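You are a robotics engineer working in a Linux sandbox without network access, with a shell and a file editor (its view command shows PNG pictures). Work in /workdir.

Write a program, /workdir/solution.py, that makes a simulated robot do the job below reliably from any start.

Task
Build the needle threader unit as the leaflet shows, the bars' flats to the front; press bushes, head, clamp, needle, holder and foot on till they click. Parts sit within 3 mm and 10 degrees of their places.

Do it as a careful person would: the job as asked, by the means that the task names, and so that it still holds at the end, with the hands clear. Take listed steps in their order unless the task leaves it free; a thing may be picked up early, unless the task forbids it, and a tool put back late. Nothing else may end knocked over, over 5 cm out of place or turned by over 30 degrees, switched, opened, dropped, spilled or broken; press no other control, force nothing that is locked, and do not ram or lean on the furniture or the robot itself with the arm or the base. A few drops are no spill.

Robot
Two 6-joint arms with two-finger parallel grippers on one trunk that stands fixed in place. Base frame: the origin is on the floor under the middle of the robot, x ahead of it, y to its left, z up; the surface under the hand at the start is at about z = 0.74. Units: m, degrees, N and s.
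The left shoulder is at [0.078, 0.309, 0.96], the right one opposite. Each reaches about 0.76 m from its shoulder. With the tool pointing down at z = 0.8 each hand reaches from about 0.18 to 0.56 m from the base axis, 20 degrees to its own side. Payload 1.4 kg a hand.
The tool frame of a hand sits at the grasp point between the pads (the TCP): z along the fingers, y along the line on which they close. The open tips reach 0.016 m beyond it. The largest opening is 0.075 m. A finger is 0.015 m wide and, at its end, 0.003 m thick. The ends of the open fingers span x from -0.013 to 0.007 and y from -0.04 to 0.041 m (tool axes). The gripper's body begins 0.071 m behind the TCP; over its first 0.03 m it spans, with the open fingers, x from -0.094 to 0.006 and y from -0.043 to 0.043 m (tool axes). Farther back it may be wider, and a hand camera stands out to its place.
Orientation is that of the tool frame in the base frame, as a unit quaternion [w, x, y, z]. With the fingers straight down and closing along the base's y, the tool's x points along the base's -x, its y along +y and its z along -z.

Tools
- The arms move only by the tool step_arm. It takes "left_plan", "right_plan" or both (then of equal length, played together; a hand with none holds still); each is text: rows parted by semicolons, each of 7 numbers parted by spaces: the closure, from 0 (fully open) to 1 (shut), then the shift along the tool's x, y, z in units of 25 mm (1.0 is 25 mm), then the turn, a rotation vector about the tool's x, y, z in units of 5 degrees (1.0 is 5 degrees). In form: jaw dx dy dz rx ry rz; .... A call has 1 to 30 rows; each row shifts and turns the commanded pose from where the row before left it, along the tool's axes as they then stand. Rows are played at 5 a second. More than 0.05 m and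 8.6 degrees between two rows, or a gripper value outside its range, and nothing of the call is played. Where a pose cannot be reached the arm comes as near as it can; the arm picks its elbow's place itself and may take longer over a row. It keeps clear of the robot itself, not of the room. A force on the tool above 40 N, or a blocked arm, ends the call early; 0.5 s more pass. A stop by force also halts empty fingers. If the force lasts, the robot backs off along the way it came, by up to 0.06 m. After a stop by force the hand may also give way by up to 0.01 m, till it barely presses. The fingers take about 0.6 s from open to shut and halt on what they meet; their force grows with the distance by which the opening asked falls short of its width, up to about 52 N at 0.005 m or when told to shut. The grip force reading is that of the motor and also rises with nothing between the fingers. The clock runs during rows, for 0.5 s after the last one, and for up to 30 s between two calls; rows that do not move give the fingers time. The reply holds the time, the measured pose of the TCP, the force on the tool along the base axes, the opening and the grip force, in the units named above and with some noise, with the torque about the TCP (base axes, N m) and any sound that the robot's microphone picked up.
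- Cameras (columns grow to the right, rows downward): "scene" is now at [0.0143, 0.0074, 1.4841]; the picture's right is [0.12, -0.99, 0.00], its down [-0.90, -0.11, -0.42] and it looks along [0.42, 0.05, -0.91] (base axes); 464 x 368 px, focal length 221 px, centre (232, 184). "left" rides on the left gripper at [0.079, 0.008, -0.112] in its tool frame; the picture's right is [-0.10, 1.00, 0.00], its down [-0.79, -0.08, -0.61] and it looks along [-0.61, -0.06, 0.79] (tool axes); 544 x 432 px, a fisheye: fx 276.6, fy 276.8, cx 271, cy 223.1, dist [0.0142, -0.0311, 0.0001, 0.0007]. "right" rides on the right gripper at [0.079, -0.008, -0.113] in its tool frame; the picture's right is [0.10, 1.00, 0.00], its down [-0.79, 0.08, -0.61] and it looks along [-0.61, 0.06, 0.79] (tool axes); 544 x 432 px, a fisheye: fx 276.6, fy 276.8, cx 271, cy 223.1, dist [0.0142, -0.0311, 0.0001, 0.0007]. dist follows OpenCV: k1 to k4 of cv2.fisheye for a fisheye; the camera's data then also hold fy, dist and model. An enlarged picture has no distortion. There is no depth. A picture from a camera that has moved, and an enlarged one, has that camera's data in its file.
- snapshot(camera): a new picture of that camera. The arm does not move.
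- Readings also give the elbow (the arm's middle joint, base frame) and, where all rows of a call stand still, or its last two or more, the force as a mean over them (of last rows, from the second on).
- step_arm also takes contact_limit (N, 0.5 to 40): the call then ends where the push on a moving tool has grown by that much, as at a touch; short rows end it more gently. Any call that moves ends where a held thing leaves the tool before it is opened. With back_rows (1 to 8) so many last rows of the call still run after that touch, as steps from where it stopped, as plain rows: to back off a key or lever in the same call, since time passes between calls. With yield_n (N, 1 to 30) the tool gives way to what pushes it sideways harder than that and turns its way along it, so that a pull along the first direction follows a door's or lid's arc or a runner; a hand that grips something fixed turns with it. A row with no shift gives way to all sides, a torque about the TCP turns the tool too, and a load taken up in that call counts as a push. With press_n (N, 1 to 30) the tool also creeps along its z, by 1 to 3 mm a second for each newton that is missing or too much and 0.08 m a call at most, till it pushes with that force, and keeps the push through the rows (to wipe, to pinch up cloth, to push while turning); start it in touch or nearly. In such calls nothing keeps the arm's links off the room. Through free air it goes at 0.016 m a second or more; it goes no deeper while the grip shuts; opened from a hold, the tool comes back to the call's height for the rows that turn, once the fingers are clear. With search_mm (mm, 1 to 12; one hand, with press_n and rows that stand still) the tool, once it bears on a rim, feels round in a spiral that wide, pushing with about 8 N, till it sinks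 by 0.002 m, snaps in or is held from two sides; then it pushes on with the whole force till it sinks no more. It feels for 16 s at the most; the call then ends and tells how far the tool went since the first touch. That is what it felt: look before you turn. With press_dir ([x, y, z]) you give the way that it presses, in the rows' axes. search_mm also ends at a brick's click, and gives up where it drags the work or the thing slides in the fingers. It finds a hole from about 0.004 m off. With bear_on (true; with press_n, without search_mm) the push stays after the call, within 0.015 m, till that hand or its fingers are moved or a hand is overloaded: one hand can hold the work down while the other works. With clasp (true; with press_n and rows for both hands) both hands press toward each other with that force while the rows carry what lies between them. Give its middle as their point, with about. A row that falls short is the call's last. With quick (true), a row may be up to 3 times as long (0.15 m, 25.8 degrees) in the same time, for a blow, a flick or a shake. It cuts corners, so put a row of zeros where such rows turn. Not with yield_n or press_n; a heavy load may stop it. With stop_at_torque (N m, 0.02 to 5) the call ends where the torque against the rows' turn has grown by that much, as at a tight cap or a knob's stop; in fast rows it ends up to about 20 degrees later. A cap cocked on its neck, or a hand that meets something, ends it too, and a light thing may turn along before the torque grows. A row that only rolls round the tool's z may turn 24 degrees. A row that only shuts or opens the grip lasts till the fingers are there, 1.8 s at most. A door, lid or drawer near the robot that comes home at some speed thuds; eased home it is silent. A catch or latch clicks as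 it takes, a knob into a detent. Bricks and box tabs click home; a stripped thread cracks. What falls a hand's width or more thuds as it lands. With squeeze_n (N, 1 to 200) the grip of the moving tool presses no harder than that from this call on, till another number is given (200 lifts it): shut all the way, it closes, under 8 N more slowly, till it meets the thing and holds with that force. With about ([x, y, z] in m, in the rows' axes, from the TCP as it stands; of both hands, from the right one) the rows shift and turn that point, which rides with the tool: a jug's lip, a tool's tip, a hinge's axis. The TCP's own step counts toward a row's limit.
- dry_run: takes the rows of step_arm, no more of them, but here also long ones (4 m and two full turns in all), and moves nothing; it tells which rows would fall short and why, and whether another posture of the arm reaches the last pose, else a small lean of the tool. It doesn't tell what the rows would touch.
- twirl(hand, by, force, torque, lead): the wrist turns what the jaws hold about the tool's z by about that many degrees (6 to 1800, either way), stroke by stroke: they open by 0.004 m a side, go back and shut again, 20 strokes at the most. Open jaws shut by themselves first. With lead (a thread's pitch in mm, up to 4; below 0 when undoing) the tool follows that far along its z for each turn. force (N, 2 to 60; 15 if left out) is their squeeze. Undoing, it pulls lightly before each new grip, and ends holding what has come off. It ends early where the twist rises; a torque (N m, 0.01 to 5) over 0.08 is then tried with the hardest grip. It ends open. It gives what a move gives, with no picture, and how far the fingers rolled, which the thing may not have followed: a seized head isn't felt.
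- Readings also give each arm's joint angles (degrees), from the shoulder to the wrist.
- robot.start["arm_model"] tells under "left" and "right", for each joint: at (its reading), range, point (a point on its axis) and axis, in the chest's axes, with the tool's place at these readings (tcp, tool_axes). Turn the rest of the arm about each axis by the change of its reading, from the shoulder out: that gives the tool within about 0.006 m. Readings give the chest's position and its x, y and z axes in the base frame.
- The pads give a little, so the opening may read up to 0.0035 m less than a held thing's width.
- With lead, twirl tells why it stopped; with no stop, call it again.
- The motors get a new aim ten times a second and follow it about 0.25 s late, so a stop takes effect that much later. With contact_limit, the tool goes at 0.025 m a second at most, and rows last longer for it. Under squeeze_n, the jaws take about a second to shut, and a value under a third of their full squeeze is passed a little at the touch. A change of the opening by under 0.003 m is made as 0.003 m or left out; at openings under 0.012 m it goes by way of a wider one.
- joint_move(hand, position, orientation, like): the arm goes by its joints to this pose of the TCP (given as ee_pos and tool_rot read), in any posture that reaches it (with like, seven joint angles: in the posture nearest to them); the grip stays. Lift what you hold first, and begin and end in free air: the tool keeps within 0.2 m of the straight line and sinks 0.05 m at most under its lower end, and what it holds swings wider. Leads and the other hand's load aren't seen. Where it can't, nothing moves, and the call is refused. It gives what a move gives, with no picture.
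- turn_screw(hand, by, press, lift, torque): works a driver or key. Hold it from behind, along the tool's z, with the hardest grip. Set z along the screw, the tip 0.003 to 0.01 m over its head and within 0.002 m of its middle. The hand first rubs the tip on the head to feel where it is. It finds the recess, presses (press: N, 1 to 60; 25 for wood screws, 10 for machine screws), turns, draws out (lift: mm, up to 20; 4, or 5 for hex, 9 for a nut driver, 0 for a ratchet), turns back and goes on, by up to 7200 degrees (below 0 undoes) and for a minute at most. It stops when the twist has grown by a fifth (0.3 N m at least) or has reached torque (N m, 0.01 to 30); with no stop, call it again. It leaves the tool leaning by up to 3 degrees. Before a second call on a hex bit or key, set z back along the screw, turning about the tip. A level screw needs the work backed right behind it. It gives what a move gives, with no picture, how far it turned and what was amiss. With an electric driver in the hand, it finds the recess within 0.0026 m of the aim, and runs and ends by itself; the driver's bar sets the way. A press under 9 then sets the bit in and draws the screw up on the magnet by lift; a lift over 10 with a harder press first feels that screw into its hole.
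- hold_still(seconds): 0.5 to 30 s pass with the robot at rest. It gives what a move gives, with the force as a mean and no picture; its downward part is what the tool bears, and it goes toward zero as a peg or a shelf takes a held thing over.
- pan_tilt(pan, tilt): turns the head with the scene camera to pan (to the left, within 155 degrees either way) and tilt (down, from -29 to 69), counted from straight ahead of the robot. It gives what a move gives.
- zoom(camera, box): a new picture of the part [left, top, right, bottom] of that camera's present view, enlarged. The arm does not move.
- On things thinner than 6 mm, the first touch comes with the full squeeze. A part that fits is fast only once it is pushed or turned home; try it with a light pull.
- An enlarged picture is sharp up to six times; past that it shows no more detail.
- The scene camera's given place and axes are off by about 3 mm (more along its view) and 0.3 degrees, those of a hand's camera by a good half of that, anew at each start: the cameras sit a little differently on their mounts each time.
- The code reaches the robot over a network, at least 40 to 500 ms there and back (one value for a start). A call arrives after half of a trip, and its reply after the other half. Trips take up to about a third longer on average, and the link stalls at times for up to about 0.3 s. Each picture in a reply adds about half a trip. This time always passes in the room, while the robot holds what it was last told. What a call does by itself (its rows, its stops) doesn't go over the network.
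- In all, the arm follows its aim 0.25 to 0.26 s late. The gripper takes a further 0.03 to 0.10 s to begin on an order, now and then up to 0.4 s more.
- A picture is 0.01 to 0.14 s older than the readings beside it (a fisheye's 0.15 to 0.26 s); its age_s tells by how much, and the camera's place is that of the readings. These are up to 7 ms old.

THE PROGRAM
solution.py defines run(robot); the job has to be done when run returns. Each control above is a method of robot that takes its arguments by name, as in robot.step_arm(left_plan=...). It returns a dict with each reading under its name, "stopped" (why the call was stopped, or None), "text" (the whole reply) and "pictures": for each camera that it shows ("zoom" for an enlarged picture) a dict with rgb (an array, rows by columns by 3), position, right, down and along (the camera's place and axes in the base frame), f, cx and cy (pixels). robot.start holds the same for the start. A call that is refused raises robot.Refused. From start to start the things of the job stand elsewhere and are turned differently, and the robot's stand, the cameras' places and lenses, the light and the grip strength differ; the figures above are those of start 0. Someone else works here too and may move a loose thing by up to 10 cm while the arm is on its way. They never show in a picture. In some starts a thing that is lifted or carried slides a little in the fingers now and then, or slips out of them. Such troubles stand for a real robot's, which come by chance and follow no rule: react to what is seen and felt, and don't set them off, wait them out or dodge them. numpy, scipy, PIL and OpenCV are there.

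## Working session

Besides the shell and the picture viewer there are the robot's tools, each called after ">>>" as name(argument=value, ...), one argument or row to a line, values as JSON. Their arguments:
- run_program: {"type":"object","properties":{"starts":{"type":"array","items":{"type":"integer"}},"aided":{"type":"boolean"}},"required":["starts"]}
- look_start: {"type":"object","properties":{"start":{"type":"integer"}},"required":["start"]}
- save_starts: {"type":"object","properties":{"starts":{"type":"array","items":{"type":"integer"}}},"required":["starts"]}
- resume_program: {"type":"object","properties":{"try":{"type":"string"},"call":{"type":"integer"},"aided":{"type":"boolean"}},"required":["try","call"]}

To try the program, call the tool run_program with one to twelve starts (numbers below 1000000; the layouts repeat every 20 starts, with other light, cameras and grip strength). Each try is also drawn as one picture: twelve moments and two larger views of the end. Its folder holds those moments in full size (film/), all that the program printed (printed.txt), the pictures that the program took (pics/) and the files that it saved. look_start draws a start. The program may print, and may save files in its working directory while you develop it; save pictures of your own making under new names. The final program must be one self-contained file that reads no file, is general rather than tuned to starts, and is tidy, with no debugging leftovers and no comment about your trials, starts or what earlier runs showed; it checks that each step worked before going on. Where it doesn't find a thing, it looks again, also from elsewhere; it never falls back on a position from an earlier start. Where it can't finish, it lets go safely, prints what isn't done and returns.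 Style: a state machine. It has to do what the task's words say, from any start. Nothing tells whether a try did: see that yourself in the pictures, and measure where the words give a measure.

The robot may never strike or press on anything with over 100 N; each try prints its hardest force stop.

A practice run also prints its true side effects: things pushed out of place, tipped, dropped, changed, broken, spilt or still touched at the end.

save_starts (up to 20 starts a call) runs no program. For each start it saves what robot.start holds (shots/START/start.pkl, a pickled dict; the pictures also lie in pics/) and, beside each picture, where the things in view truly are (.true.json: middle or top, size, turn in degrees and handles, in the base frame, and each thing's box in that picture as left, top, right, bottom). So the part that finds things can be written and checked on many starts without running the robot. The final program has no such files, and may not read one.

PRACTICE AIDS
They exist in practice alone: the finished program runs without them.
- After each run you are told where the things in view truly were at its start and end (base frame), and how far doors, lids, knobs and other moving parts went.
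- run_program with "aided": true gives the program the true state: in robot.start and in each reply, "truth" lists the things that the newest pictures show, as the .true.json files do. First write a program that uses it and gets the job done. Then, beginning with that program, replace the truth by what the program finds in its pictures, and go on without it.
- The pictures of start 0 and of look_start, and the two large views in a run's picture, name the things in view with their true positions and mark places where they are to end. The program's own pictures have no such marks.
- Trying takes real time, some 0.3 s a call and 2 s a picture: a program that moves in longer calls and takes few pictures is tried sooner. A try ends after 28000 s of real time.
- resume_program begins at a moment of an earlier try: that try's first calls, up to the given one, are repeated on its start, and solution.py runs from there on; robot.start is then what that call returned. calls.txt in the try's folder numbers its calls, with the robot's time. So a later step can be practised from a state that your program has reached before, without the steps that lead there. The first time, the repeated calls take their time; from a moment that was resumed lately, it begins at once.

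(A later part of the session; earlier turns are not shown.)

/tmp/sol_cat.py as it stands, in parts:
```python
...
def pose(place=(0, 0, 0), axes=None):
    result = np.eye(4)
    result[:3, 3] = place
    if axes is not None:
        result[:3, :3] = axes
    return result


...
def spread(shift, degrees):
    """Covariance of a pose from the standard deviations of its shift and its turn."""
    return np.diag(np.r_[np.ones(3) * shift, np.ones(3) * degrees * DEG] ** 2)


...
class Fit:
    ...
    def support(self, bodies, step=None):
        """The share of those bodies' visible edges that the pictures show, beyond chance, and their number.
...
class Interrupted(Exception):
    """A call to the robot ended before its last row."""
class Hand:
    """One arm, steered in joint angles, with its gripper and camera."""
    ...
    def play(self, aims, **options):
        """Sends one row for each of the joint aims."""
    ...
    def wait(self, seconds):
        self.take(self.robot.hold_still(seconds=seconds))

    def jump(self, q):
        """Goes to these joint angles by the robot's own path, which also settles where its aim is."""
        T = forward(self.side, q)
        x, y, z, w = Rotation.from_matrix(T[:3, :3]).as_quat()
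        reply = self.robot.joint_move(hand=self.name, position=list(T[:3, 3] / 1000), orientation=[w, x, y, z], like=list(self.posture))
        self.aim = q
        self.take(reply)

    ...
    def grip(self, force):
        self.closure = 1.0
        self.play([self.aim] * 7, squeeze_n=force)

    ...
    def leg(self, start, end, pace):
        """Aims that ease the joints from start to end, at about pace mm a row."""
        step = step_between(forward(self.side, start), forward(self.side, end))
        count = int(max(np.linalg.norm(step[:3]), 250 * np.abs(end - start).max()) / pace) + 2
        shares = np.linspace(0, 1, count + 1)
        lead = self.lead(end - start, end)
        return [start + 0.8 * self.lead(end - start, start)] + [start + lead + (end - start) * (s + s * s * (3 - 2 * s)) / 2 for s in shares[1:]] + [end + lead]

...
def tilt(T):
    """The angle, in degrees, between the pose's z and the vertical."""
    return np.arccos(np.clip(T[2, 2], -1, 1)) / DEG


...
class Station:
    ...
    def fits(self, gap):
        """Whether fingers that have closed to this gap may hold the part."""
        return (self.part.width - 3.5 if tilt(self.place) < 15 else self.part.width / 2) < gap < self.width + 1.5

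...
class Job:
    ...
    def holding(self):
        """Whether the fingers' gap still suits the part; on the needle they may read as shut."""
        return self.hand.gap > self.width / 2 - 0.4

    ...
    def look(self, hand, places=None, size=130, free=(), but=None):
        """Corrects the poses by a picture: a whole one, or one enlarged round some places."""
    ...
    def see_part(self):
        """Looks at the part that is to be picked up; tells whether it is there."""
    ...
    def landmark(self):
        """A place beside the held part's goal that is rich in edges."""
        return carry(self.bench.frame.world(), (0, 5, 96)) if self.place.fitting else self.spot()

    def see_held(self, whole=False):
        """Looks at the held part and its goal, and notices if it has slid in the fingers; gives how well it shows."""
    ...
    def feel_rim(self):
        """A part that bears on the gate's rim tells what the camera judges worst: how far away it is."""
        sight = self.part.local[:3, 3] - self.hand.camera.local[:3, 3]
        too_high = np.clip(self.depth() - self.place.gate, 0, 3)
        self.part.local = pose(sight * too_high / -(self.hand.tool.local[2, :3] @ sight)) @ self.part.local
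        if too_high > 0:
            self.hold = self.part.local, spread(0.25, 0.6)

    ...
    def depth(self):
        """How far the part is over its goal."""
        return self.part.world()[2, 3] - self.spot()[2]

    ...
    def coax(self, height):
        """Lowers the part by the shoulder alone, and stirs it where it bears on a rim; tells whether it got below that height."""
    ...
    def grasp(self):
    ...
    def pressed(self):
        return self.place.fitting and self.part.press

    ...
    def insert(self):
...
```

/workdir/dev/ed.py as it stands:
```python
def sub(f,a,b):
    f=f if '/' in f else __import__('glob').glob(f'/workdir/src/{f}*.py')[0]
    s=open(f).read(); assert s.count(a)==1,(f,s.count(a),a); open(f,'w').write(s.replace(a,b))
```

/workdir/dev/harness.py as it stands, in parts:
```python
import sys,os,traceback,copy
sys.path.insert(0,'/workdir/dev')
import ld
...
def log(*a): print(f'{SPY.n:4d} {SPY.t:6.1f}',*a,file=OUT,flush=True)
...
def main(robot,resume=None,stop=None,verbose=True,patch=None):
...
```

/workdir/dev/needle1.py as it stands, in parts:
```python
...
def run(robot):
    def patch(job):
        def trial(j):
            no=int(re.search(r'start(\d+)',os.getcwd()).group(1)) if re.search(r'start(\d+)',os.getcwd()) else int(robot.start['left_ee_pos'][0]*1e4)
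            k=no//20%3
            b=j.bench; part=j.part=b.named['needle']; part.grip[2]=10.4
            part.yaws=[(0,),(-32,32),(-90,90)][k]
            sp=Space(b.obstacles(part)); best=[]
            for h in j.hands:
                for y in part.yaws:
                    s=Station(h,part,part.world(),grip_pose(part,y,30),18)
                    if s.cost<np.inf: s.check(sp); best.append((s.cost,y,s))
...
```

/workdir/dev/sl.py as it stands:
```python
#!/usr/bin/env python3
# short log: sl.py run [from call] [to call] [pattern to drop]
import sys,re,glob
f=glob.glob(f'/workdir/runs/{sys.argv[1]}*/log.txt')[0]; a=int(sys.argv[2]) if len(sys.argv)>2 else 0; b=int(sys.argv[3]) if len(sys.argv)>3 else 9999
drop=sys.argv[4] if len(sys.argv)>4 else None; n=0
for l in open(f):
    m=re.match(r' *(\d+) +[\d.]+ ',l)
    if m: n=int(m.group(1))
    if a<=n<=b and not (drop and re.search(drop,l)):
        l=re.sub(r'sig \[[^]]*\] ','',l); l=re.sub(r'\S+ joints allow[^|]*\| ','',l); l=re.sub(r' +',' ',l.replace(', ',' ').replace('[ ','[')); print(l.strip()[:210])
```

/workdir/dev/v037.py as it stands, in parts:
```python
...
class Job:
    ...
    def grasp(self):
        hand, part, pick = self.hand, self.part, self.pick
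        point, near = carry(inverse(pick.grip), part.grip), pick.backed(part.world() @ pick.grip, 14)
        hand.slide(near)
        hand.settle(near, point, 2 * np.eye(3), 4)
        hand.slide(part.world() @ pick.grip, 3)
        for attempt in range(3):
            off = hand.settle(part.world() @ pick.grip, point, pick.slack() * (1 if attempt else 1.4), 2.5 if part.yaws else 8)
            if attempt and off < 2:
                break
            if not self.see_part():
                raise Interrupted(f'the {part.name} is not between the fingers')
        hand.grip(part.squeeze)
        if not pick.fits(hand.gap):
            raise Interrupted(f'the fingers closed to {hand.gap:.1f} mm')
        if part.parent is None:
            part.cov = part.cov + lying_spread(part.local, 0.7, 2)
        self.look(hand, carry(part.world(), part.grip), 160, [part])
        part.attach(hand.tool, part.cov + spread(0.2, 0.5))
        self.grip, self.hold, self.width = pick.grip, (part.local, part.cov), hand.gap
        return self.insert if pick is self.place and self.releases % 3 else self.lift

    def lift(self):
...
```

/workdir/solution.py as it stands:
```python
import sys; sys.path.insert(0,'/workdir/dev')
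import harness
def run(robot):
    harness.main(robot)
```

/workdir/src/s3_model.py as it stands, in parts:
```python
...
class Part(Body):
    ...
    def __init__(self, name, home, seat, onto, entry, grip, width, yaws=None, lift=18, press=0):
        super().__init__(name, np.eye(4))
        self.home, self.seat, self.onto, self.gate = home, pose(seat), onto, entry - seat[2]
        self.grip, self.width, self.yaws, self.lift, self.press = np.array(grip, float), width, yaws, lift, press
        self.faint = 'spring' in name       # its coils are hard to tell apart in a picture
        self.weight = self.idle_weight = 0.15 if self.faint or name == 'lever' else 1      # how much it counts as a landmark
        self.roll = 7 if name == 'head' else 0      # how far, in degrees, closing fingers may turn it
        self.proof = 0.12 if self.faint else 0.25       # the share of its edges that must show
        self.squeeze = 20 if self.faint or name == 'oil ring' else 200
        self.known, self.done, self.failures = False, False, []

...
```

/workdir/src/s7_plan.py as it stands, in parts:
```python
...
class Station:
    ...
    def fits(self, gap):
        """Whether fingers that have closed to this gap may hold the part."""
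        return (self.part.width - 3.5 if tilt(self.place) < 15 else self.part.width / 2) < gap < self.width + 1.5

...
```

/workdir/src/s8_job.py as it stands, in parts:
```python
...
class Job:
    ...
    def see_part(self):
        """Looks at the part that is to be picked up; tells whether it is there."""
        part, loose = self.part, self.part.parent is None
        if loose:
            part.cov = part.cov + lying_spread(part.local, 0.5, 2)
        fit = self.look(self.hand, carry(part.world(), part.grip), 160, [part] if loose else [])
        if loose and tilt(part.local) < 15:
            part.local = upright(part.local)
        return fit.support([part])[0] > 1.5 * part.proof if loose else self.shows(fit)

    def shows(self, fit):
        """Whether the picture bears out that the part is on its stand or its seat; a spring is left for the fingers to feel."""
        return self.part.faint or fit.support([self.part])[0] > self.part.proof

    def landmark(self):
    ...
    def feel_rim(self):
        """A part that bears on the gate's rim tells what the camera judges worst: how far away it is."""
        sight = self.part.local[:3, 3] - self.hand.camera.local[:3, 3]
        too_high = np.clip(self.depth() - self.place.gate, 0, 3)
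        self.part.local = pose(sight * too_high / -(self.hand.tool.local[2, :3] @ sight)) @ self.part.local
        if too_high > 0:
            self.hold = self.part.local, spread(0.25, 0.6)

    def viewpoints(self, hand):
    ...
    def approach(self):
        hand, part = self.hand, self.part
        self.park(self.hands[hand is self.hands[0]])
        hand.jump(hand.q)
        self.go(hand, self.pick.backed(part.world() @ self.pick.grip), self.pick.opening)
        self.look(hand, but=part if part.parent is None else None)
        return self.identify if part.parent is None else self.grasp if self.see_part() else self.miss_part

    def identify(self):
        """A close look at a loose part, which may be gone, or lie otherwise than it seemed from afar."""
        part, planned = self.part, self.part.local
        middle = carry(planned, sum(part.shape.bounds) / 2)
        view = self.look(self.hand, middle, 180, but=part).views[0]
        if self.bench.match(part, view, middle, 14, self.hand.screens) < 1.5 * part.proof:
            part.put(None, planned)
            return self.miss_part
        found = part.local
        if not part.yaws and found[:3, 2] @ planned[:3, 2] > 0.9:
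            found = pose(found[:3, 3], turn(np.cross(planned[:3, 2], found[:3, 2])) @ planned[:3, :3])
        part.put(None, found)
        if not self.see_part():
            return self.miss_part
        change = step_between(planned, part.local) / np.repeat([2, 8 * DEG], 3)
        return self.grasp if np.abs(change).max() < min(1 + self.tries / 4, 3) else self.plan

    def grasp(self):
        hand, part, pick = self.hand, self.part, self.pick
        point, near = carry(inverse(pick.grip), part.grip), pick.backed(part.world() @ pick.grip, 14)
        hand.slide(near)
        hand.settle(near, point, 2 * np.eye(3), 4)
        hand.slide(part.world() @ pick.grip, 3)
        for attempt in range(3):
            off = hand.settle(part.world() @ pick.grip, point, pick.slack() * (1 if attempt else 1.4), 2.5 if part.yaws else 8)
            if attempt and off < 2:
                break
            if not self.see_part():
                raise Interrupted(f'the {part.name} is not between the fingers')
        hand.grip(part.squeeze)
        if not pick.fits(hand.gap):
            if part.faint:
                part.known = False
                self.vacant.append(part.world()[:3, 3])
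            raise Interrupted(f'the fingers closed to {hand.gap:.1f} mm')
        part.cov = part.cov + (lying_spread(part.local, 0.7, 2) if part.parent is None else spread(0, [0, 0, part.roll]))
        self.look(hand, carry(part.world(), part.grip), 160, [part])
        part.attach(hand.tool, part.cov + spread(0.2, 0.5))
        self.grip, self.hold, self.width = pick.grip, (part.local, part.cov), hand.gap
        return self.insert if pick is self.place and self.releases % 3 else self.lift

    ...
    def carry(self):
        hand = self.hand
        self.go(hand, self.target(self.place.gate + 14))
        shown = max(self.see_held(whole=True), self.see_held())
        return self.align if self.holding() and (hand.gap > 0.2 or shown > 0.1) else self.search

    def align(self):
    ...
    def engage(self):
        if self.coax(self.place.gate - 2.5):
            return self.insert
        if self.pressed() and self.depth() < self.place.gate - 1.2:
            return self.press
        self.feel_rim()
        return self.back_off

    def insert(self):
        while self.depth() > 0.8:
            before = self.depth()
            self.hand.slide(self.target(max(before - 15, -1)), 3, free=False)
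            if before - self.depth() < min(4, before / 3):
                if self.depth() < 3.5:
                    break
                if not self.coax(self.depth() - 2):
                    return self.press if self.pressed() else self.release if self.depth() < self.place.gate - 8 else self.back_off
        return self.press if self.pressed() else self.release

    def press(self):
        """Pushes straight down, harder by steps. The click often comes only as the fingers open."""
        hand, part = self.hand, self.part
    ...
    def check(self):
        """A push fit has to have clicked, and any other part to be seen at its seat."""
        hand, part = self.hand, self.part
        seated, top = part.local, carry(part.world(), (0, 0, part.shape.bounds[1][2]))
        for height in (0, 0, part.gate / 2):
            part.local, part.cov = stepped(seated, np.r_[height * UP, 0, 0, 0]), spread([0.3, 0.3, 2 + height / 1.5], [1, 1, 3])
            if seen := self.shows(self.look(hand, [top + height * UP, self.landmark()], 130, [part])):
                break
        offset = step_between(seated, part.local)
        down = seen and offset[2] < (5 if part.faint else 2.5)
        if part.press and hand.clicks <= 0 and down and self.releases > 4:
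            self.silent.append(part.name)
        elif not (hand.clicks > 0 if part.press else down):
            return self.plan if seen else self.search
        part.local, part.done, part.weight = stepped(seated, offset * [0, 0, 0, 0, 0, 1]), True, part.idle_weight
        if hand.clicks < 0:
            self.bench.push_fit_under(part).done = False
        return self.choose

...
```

```bash
cd /workdir && cat > /tmp/e.py <<'EOF'
import sys; sys.path.insert(0,'dev')
from ed import sub
sub('s3', """        self.faint = 'spring' in name       # its coils are hard to tell apart in a picture
""", """        spring = 'spring' in name
        self.faint = spring or name == 'needle'     # hard to make out in a picture
""")
sub('s3', """0.12 if self.faint else 0.25""", """0.12 if spring else 0.25""")
sub('s3', """20 if self.faint or name == 'oil ring'""", """20 if spring or name == 'oil ring'""")
sub('s7', """return (self.part.width - 3.5 if tilt(self.place) < 15 else self.part.width / 2) < gap < self.width + 1.5""",
 """return max(self.part.width - 3.5 if tilt(self.place) < 15 else self.part.width / 2 - 0.8, 0.2) < gap < self.width + 1.5""")
sub('s8', '''        """Looks at the part that is to be picked up; tells whether it is there."""''', '''        """Looks at the part that is to be picked up; tells whether the picture shows it."""''')
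sub('s8', '''        return fit.support([part])[0] > 1.5 * part.proof if loose else self.shows(fit)

    def shows(self, fit):
        """Whether the picture bears out that the part is on its stand or its seat; a spring is left for the fingers to feel."""
        return self.part.faint or fit.support([self.part])[0] > self.part.proof
''', '''        return fit.support([part])[0] > (1.5 * part.proof if loose else 0.25)
''')
sub('s8', '''        self.look(hand, but=part if part.parent is None else None)
        return self.identify if part.parent is None else self.grasp if self.see_part() else self.miss_part
''', '''        if part.parent is None:
            self.look(hand, but=part)
            return self.identify
        self.look(hand)
        self.see_part()
        return self.grasp
''')
sub('s8', '''    def grasp(self):
        hand, part, pick = self.hand, self.part, self.pick
''', '''    def grasp(self):
        """Closes the fingers on the part. One that does not show on its stand or its seat is still felt for there."""
        hand, part, pick = self.hand, self.part, self.pick
''')
sub('s8', '''            if not self.see_part():
                raise Interrupted(f'the {part.name} is not between the fingers')
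        hand.grip(part.squeeze)
        if not pick.fits(hand.gap):
            if part.faint:
''', '''            seen = self.see_part()
            if part.parent is None and not seen:
                raise Interrupted(f'the {part.name} is not between the fingers')
        hand.grip(part.squeeze)
        if not pick.fits(hand.gap):
            if part.faint or not seen:
''')
sub('s8', '''            if seen := self.shows(self.look(hand, [top + height * UP, self.landmark()], 130, [part])):
                break
''', '''            fit = self.look(hand, [top + height * UP, self.landmark()], 130, [part])
            if seen := part.faint or fit.support([part])[0] > part.proof:
                break
''')
sub('s8', '''        sight = self.part.local[:3, 3] - self.hand.camera.local[:3, 3]
        too_high = np.clip(self.depth() - self.place.gate, 0, 3)
        self.part.local = pose(sight * too_high / -(self.hand.tool.local[2, :3] @ sight)) @ self.part.local
        if too_high > 0:
            self.hold = self.part.local, spread(0.25, 0.6)
''', '''        part, error = self.part, min(self.depth() - self.place.gate, 3)
        if error > 0 or error < -2.5 and part in self.bench.rods and self.place.fitting:
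            sight = part.local[:3, 3] - self.hand.camera.local[:3, 3]
            part.local = pose(sight * error / -(self.hand.tool.local[2, :3] @ sight)) @ part.local
            self.hold = part.local, spread(0.25, 0.6)
''')
sub('s8', '''        shown = max(self.see_held(whole=True), self.see_held())
        return self.align if self.holding() and (hand.gap > 0.2 or shown > 0.1) else self.search
''', '''        if self.misses:
            self.look(hand)
        else:
            self.see_held(whole=True)
        shown = self.see_held()
        return self.align if self.holding() and (hand.gap > 0.2 or shown > 0.1) else self.search
''')
sub('s8', '''        if self.pressed() and self.depth() < self.place.gate - 1.2:
''', '''        if self.pressed() and self.depth() < self.place.gate - 1.2 + 0.4 * min(self.misses, 2):
''')
sub('s8', '''                if not self.coax(self.depth() - 2):
                    return self.press if self.pressed() else self.release if self.depth() < self.place.gate - 8 else self.back_off
        return''', '''                if not self.coax(self.depth() - 2):
                    if self.pressed() or self.depth() < self.place.gate - 9:
                        break
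                    self.feel_rim()
                    return self.back_off
        return''')
EOF
python3 /tmp/e.py && python3 -c "
import sys; sys.path.insert(0,'dev'); import ld; print('ok')"; python3 dev/sl.py 039_start426 74 200 'nudge|real|alt |fit |settle|true|push|slide|wiggle' | cut -c1-150
```

```text
ok
74 139.9 CHOOSE rear bush
74 139.9 PLAN front bush
74 139.9 APPROACH front bush left (4 24) (-80 36) at [522. 334. 748.]
79 157.4 IDENTIFY front bush
81 157.4 PLAN front bush
81 157.4 APPROACH front bush left (0 31) (-80 28) at [524. 335. 745.]
85 169.1 IDENTIFY front bush
87 169.1 GRASP front bush
98 187.9 LIFT front bush gap 14.7 off [128.66 239.9 -94.42] tilt [55.6 -1.09] yaw -28.7 hold [0.27 -0.26 1.51 -1.2 1.72 0.25]
99 191.6 CARRY front bush gap 14.7 off [129.44 238.88 -74.06] tilt [55.53 -1.2 ] yaw -28.3
103 202.8 ALIGN front bush gap 14.7 off [-130.54 84.98 -61.43] tilt [10.33 -54.91] yaw -108.2 hold [0.2 -0.17 1.45 -1.07 1.72 0.32]
109 213.3 ENGAGE front bush gap 14.7 off [-125.09 86.09 -69.69] tilt [ 9.98 -55.19] yaw -112.1
111 216.5 INSERT front bush gap 14.7 off [-132.51 89.05 -78.27] tilt [10.41 -55.37] yaw -121.3
112 218.9 RELEASE front bush gap 14.7 off [-134.79 89.57 -82.02] tilt [10.64 -55.17] yaw -119.4
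114 223.7 PLAN front bush
114 223.7 APPROACH front bush left (-79 25) (-79 44) at [268. 181. 758.]
118 236.4 MOVED front bush [-6.4 3.8 0.7] yaw 70/-107 tilt 75/75 [265. 175. 761.]
118 236.4 IDENTIFY front bush
120 236.4 PLAN front bush
120 236.4 APPROACH front bush left (-79 32) (-79 44) at [262. 186. 758.]
124 248.2 IDENTIFY front bush
126 248.2 GRASP front bush
163 302.8 LIFT front bush gap 14.8 off [-134.98 90.53 -82.63] tilt [15.01 -53.04] yaw -102.1 hold [1.99 0.05 0.34 -0.64 -0.04 -0.6 ]
164 306.5 CARRY front bush gap 14.8 off [-134.61 90.08 -60.4 ] tilt [14.91 -53.05] yaw -102.0
168 316.1 ALIGN front bush gap 14.8 off [-79.99 63.32 -64.64] tilt [0.09 0.24] yaw -87.9 hold [1.65 0.07 0.4 -0.48 0.19 -0.85]
173 325.3 ENGAGE front bush gap 14.8 off [-75.09 61.36 -74.49] tilt [-0.22 1.19] yaw -87.6
174 326.8 INSERT front bush gap 14.8 off [-80.66 62.43 -81.66] tilt [1.25 0.83] yaw -87.7
175 329.2 RELEASE front bush gap 14.8 off [-79.97 61.21 -86.51] tilt [0.02 1.51] yaw -88.2
177 334.0 PLAN front bush
177 334.0 APPROACH front bush left (-73 20) (-15 20) at [317. 157. 754.]
181 342.4 IDENTIFY front bush
183 342.4 GRASP front bush
189 354.9 LIFT front bush gap 14.7 off [-80.19 63.16 -86.09] tilt [0.34 -0.05] yaw -88.4 hold [-0.16 -0.2 0.41 -0.22 -0.32 -0.44]
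190 358.6 CARRY front bush gap 14.7 off [-81.04 63.98 -65.72] tilt [0.49 -0.02] yaw -88.2
194 367.9 ALIGN front bush gap 14.7 off [1.54 0.99 22.48] tilt [-0.1 -0.41] yaw -30.6 hold [-0.4 -0.25 0.63 -0.22 -0.23 -0.69]
```

```bash
cd /workdir && grep -H "left the\|leaves\|slip" runs/0[2-3]*/printed.txt | cut -c1-220; grep -h "TROUBLE" runs/0[2-3]*/log.txt | sed 's/^ *[0-9]* *[0-9.]* *//' | sed 's/[0-9.]\+/N/g' | cut -c1-100 | sort | uniq -c | sort -rn
```

```text
runs/031_start218/printed.txt:carry was cut short: stopped in row 10 (left hand): the held thing left the tool; the commanded pose is now the measured one
runs/037_start403/printed.txt:carry was cut short: stopped in row 7 (left hand): the held thing left the tool; the commanded pose is now the measured one
runs/037_start415/printed.txt:carry was cut short: stopped in row 12 (left hand): the held thing left the tool; the commanded pose is now the measured one
runs/037_start419/printed.txt:carry was cut short: stopped in row 9 (left hand): the held thing left the tool; the commanded pose is now the measured one
     27 TROUBLE there is no free way
      9 TROUBLE stopped in row N (left hand): the arm was blocked (hand on something outside); the commanded
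      5 TROUBLE the pictures do not show the bench where it should be
      2 TROUBLE the fingers closed to N mm
      1 TROUBLE the needle is not between the fingers
      1 TROUBLE stopped in row N (left hand): the held thing left the tool; the commanded pose is now the me
      1 TROUBLE stopped in row N (left hand): the force on the tool passed its limit at N N (the readings ar
```

```bash
cd /workdir && for r in 403 415 419; do echo "== $r"; cut -c1-140 runs/037_start$r/printed.txt | head -8; grep -n "left the tool" runs/037_start$r/calls.txt | cut -c1-200; done; python3 dev/sl.py 031_start218 0 400 'nudge|real|alt |fit |settle|true|push|slide|wiggle' | grep -B4 -A14 "TROUBLE" | cut -c1-150 | head -30; head -c 600 runs/037_start403/calls.txt
```

```text
== 403
carry was cut short: stopped in row 7 (left hand): the held thing left the tool; the commanded pose is now the measured one
carry was cut short: stopped in row 17 (left hand): the arm was blocked (forearm on something outside); the commanded pose is now the measur
carry was cut short: stopped in row 4 (left hand): the arm was blocked (forearm on something outside); the commanded pose is now the measure
align was cut short: stopped in row 4 (left hand): the force on the tool passed its limit at 40 N (the readings are from after the stop); th
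carry was cut short: the pictures do not show the bench where it should be
carry was cut short: the pictures do not show the bench where it should be
carry was cut short: the pictures do not show the bench where it should be
carry was cut short: the pictures do not show the bench where it should be
== 415
carry was cut short: the pictures do not show the bench where it should be
carry was cut short: the pictures do not show the bench where it should be
carry was cut short: the pictures do not show the bench where it should be
carry was cut short: the pictures do not show the bench where it should be
carry was cut short: the pictures do not show the bench where it should be
carry was cut short: stopped in row 12 (left hand): the held thing left the tool; the commanded pose is now the measured one
grasp was cut short: the presser spring is not between the fingers
grasp was cut short: the presser spring is not between the fingers
== 419
carry was cut short: stopped in row 9 (left hand): the held thing left the tool; the commanded pose is now the measured one
Not done: presser collar, stop collar, head, clamp, needle, holder, foot
36 52.3 PLAN rear bush
36 52.3 APPROACH rear bush left (-45 30) (-30 30) at [327. 67. 753.]
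40 67.4 IDENTIFY rear bush
42 67.4 GRASP rear bush
54 80.0 TROUBLE the pictures do not show the bench where it should be
54 80.0 RECOVER rear bush
57 89.2 PLAN rear bush
57 89.2 APPROACH rear bush left (-29 30) (-30 30) at [327. 67. 752.]
61 95.6 IDENTIFY rear bush
63 95.6 GRASP rear bush
73 112.0 LIFT rear bush gap 14.6 off [-188.73 -26.83 -86.6 ] tilt [0.02 -0.23] yaw -0.6 hold [0.04 -0.11 0.49 -0.08 0.16 -0.93]
74 115.4 CARRY rear bush gap 14.6 off [-188.09 -26.87 -65.42] tilt [0.21 -0.31] yaw -0.6
75 118.4 !! step_arm stopped in row 10 (left hand): the held thing left the tool; the commanded pose is now the measured one heard: thud | stopped in 
77 120.5 TROUBLE stopped in row 10 (left hand): the held thing left the tool; the commanded pose is now the measured one
77 120.5 RECOVER rear bush
78 121.7 SEARCH rear bush
87 129.5 PLAN rear bush
87 129.5 APPROACH rear bush left (-61 30) (-30 30) at [332. 62. 753.]
91 144.6 IDENTIFY rear bush
93 144.6 GRASP rear bush
101 158.3 LIFT rear bush gap 14.6 off [-182.95 -32.76 -86.88] tilt [0.13 -0.02] yaw -3.8 hold [0.21 -0.63 -0.02 -0.31 0.07 -0.55]
102 161.7 CARRY rear bush gap 14.6 off [-182.74 -33.39 -65.8 ] tilt [0.49 -0.22] yaw -3.9
105 168.2 ALIGN rear bush gap 14.6 off [-1.73 4.16 20.85] tilt [0.21 -0.01] yaw 30.4 hold [0.11 -0.45 0.04 -0.4 -0.02 -0.29]
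116 183.2 ENGAGE rear bush gap 14.6 off [1. -0.31 12.82] tilt [0.12 0.05] yaw 29.3
120 191.5 INSERT rear bush gap 14.6 off [-0.11 0.34 1.68] tilt [1.24 -0.31] yaw 29.3
121 193.6 PRESS rear bush gap 14.6 off [-0.16 -0.29 1.61] tilt [0.27 0.17] yaw 30.0
126 200.4 !! step_arm None heard: snap
127 202.1 RELEASE rear bush gap 14.6 off [-0.21 -0.21 0.38] tilt [0.41 0.15] yaw 30.0
1 1.9 s joint_move
2 3.6 s joint_move
3 4.7 s pan_tilt
4 4.8 s snapshot
5 5.1 s zoom
6 6.8 s step_arm
7 7.9 s hold_still
8 8.0 s zoom
9 9.8 s step_arm
10 10.9 s hold_still
11 11.0 s zoom
12 17.4 s step_arm
13 17.5 s snapshot
14 20.6 s step_arm
15 20.7 s snapshot
16 26.7 s step_arm
17 28.5 s step_arm
18 29.6 s hold_still
19 29.7 s zoom
20 31.5 s step_arm
21 32.6 s hold_still
22 32.7 s zoom
23 38.3 s step_arm
24 38.4 s snapshot
25 41.8 s step_arm
26 41.9 s snapshot
27 47.1 s step_arm
28 48.3 s pan_tilt
29 48.4 s snapshot
30 48.6 s zoom
31 48.8 s zoom
32 48.9 s zoom
33 49.1 s zoom
34 49.2 s zoom
```

```bash
cd /workdir && cat > dev/drops.py <<'EOF'
# practice only: lets go of each bush once in mid-carry, to exercise the recovery
import sys; sys.path.insert(0,'/workdir/dev')
import harness
from ld import *
def run(robot):
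    rng=np.random.default_rng(int(abs(robot.start['left_ee_pos'][0])*1e4)); dropped=set()
    def patch(job):
        old=Hand.travel
        def travel(h,path,pace=20):
            if harness.NOW[0]!='carry' or job.part.name in dropped or not job.place.fitting: return old(h,path,pace)
            dropped.add(job.part.name)
            starts=[h.q]+path[:-1]; aims=[a for s,e in zip(starts,path) for a in h.leg(s,e,pace)]
            k=min(int(rng.integers(5,14)),len(aims)-1)
            h.play(aims[:k]); h.closure=0.7; h.play([aims[k]]*3); h.closure=1.0; h.play([aims[k]]*4); h.wait(0.5); h.jump(h.q)
            harness.log('   DROPPED at',h.tool.local[:3,3].round())
            raise Interrupted('the held thing left the tool')
        Hand.travel=travel
    harness.main(robot,stop=lambda j,s:s=='plan' and 'bush' not in j.part.name,patch=patch)
EOF
cp dev/drops.py solution.py
```

```text
(no output)
```

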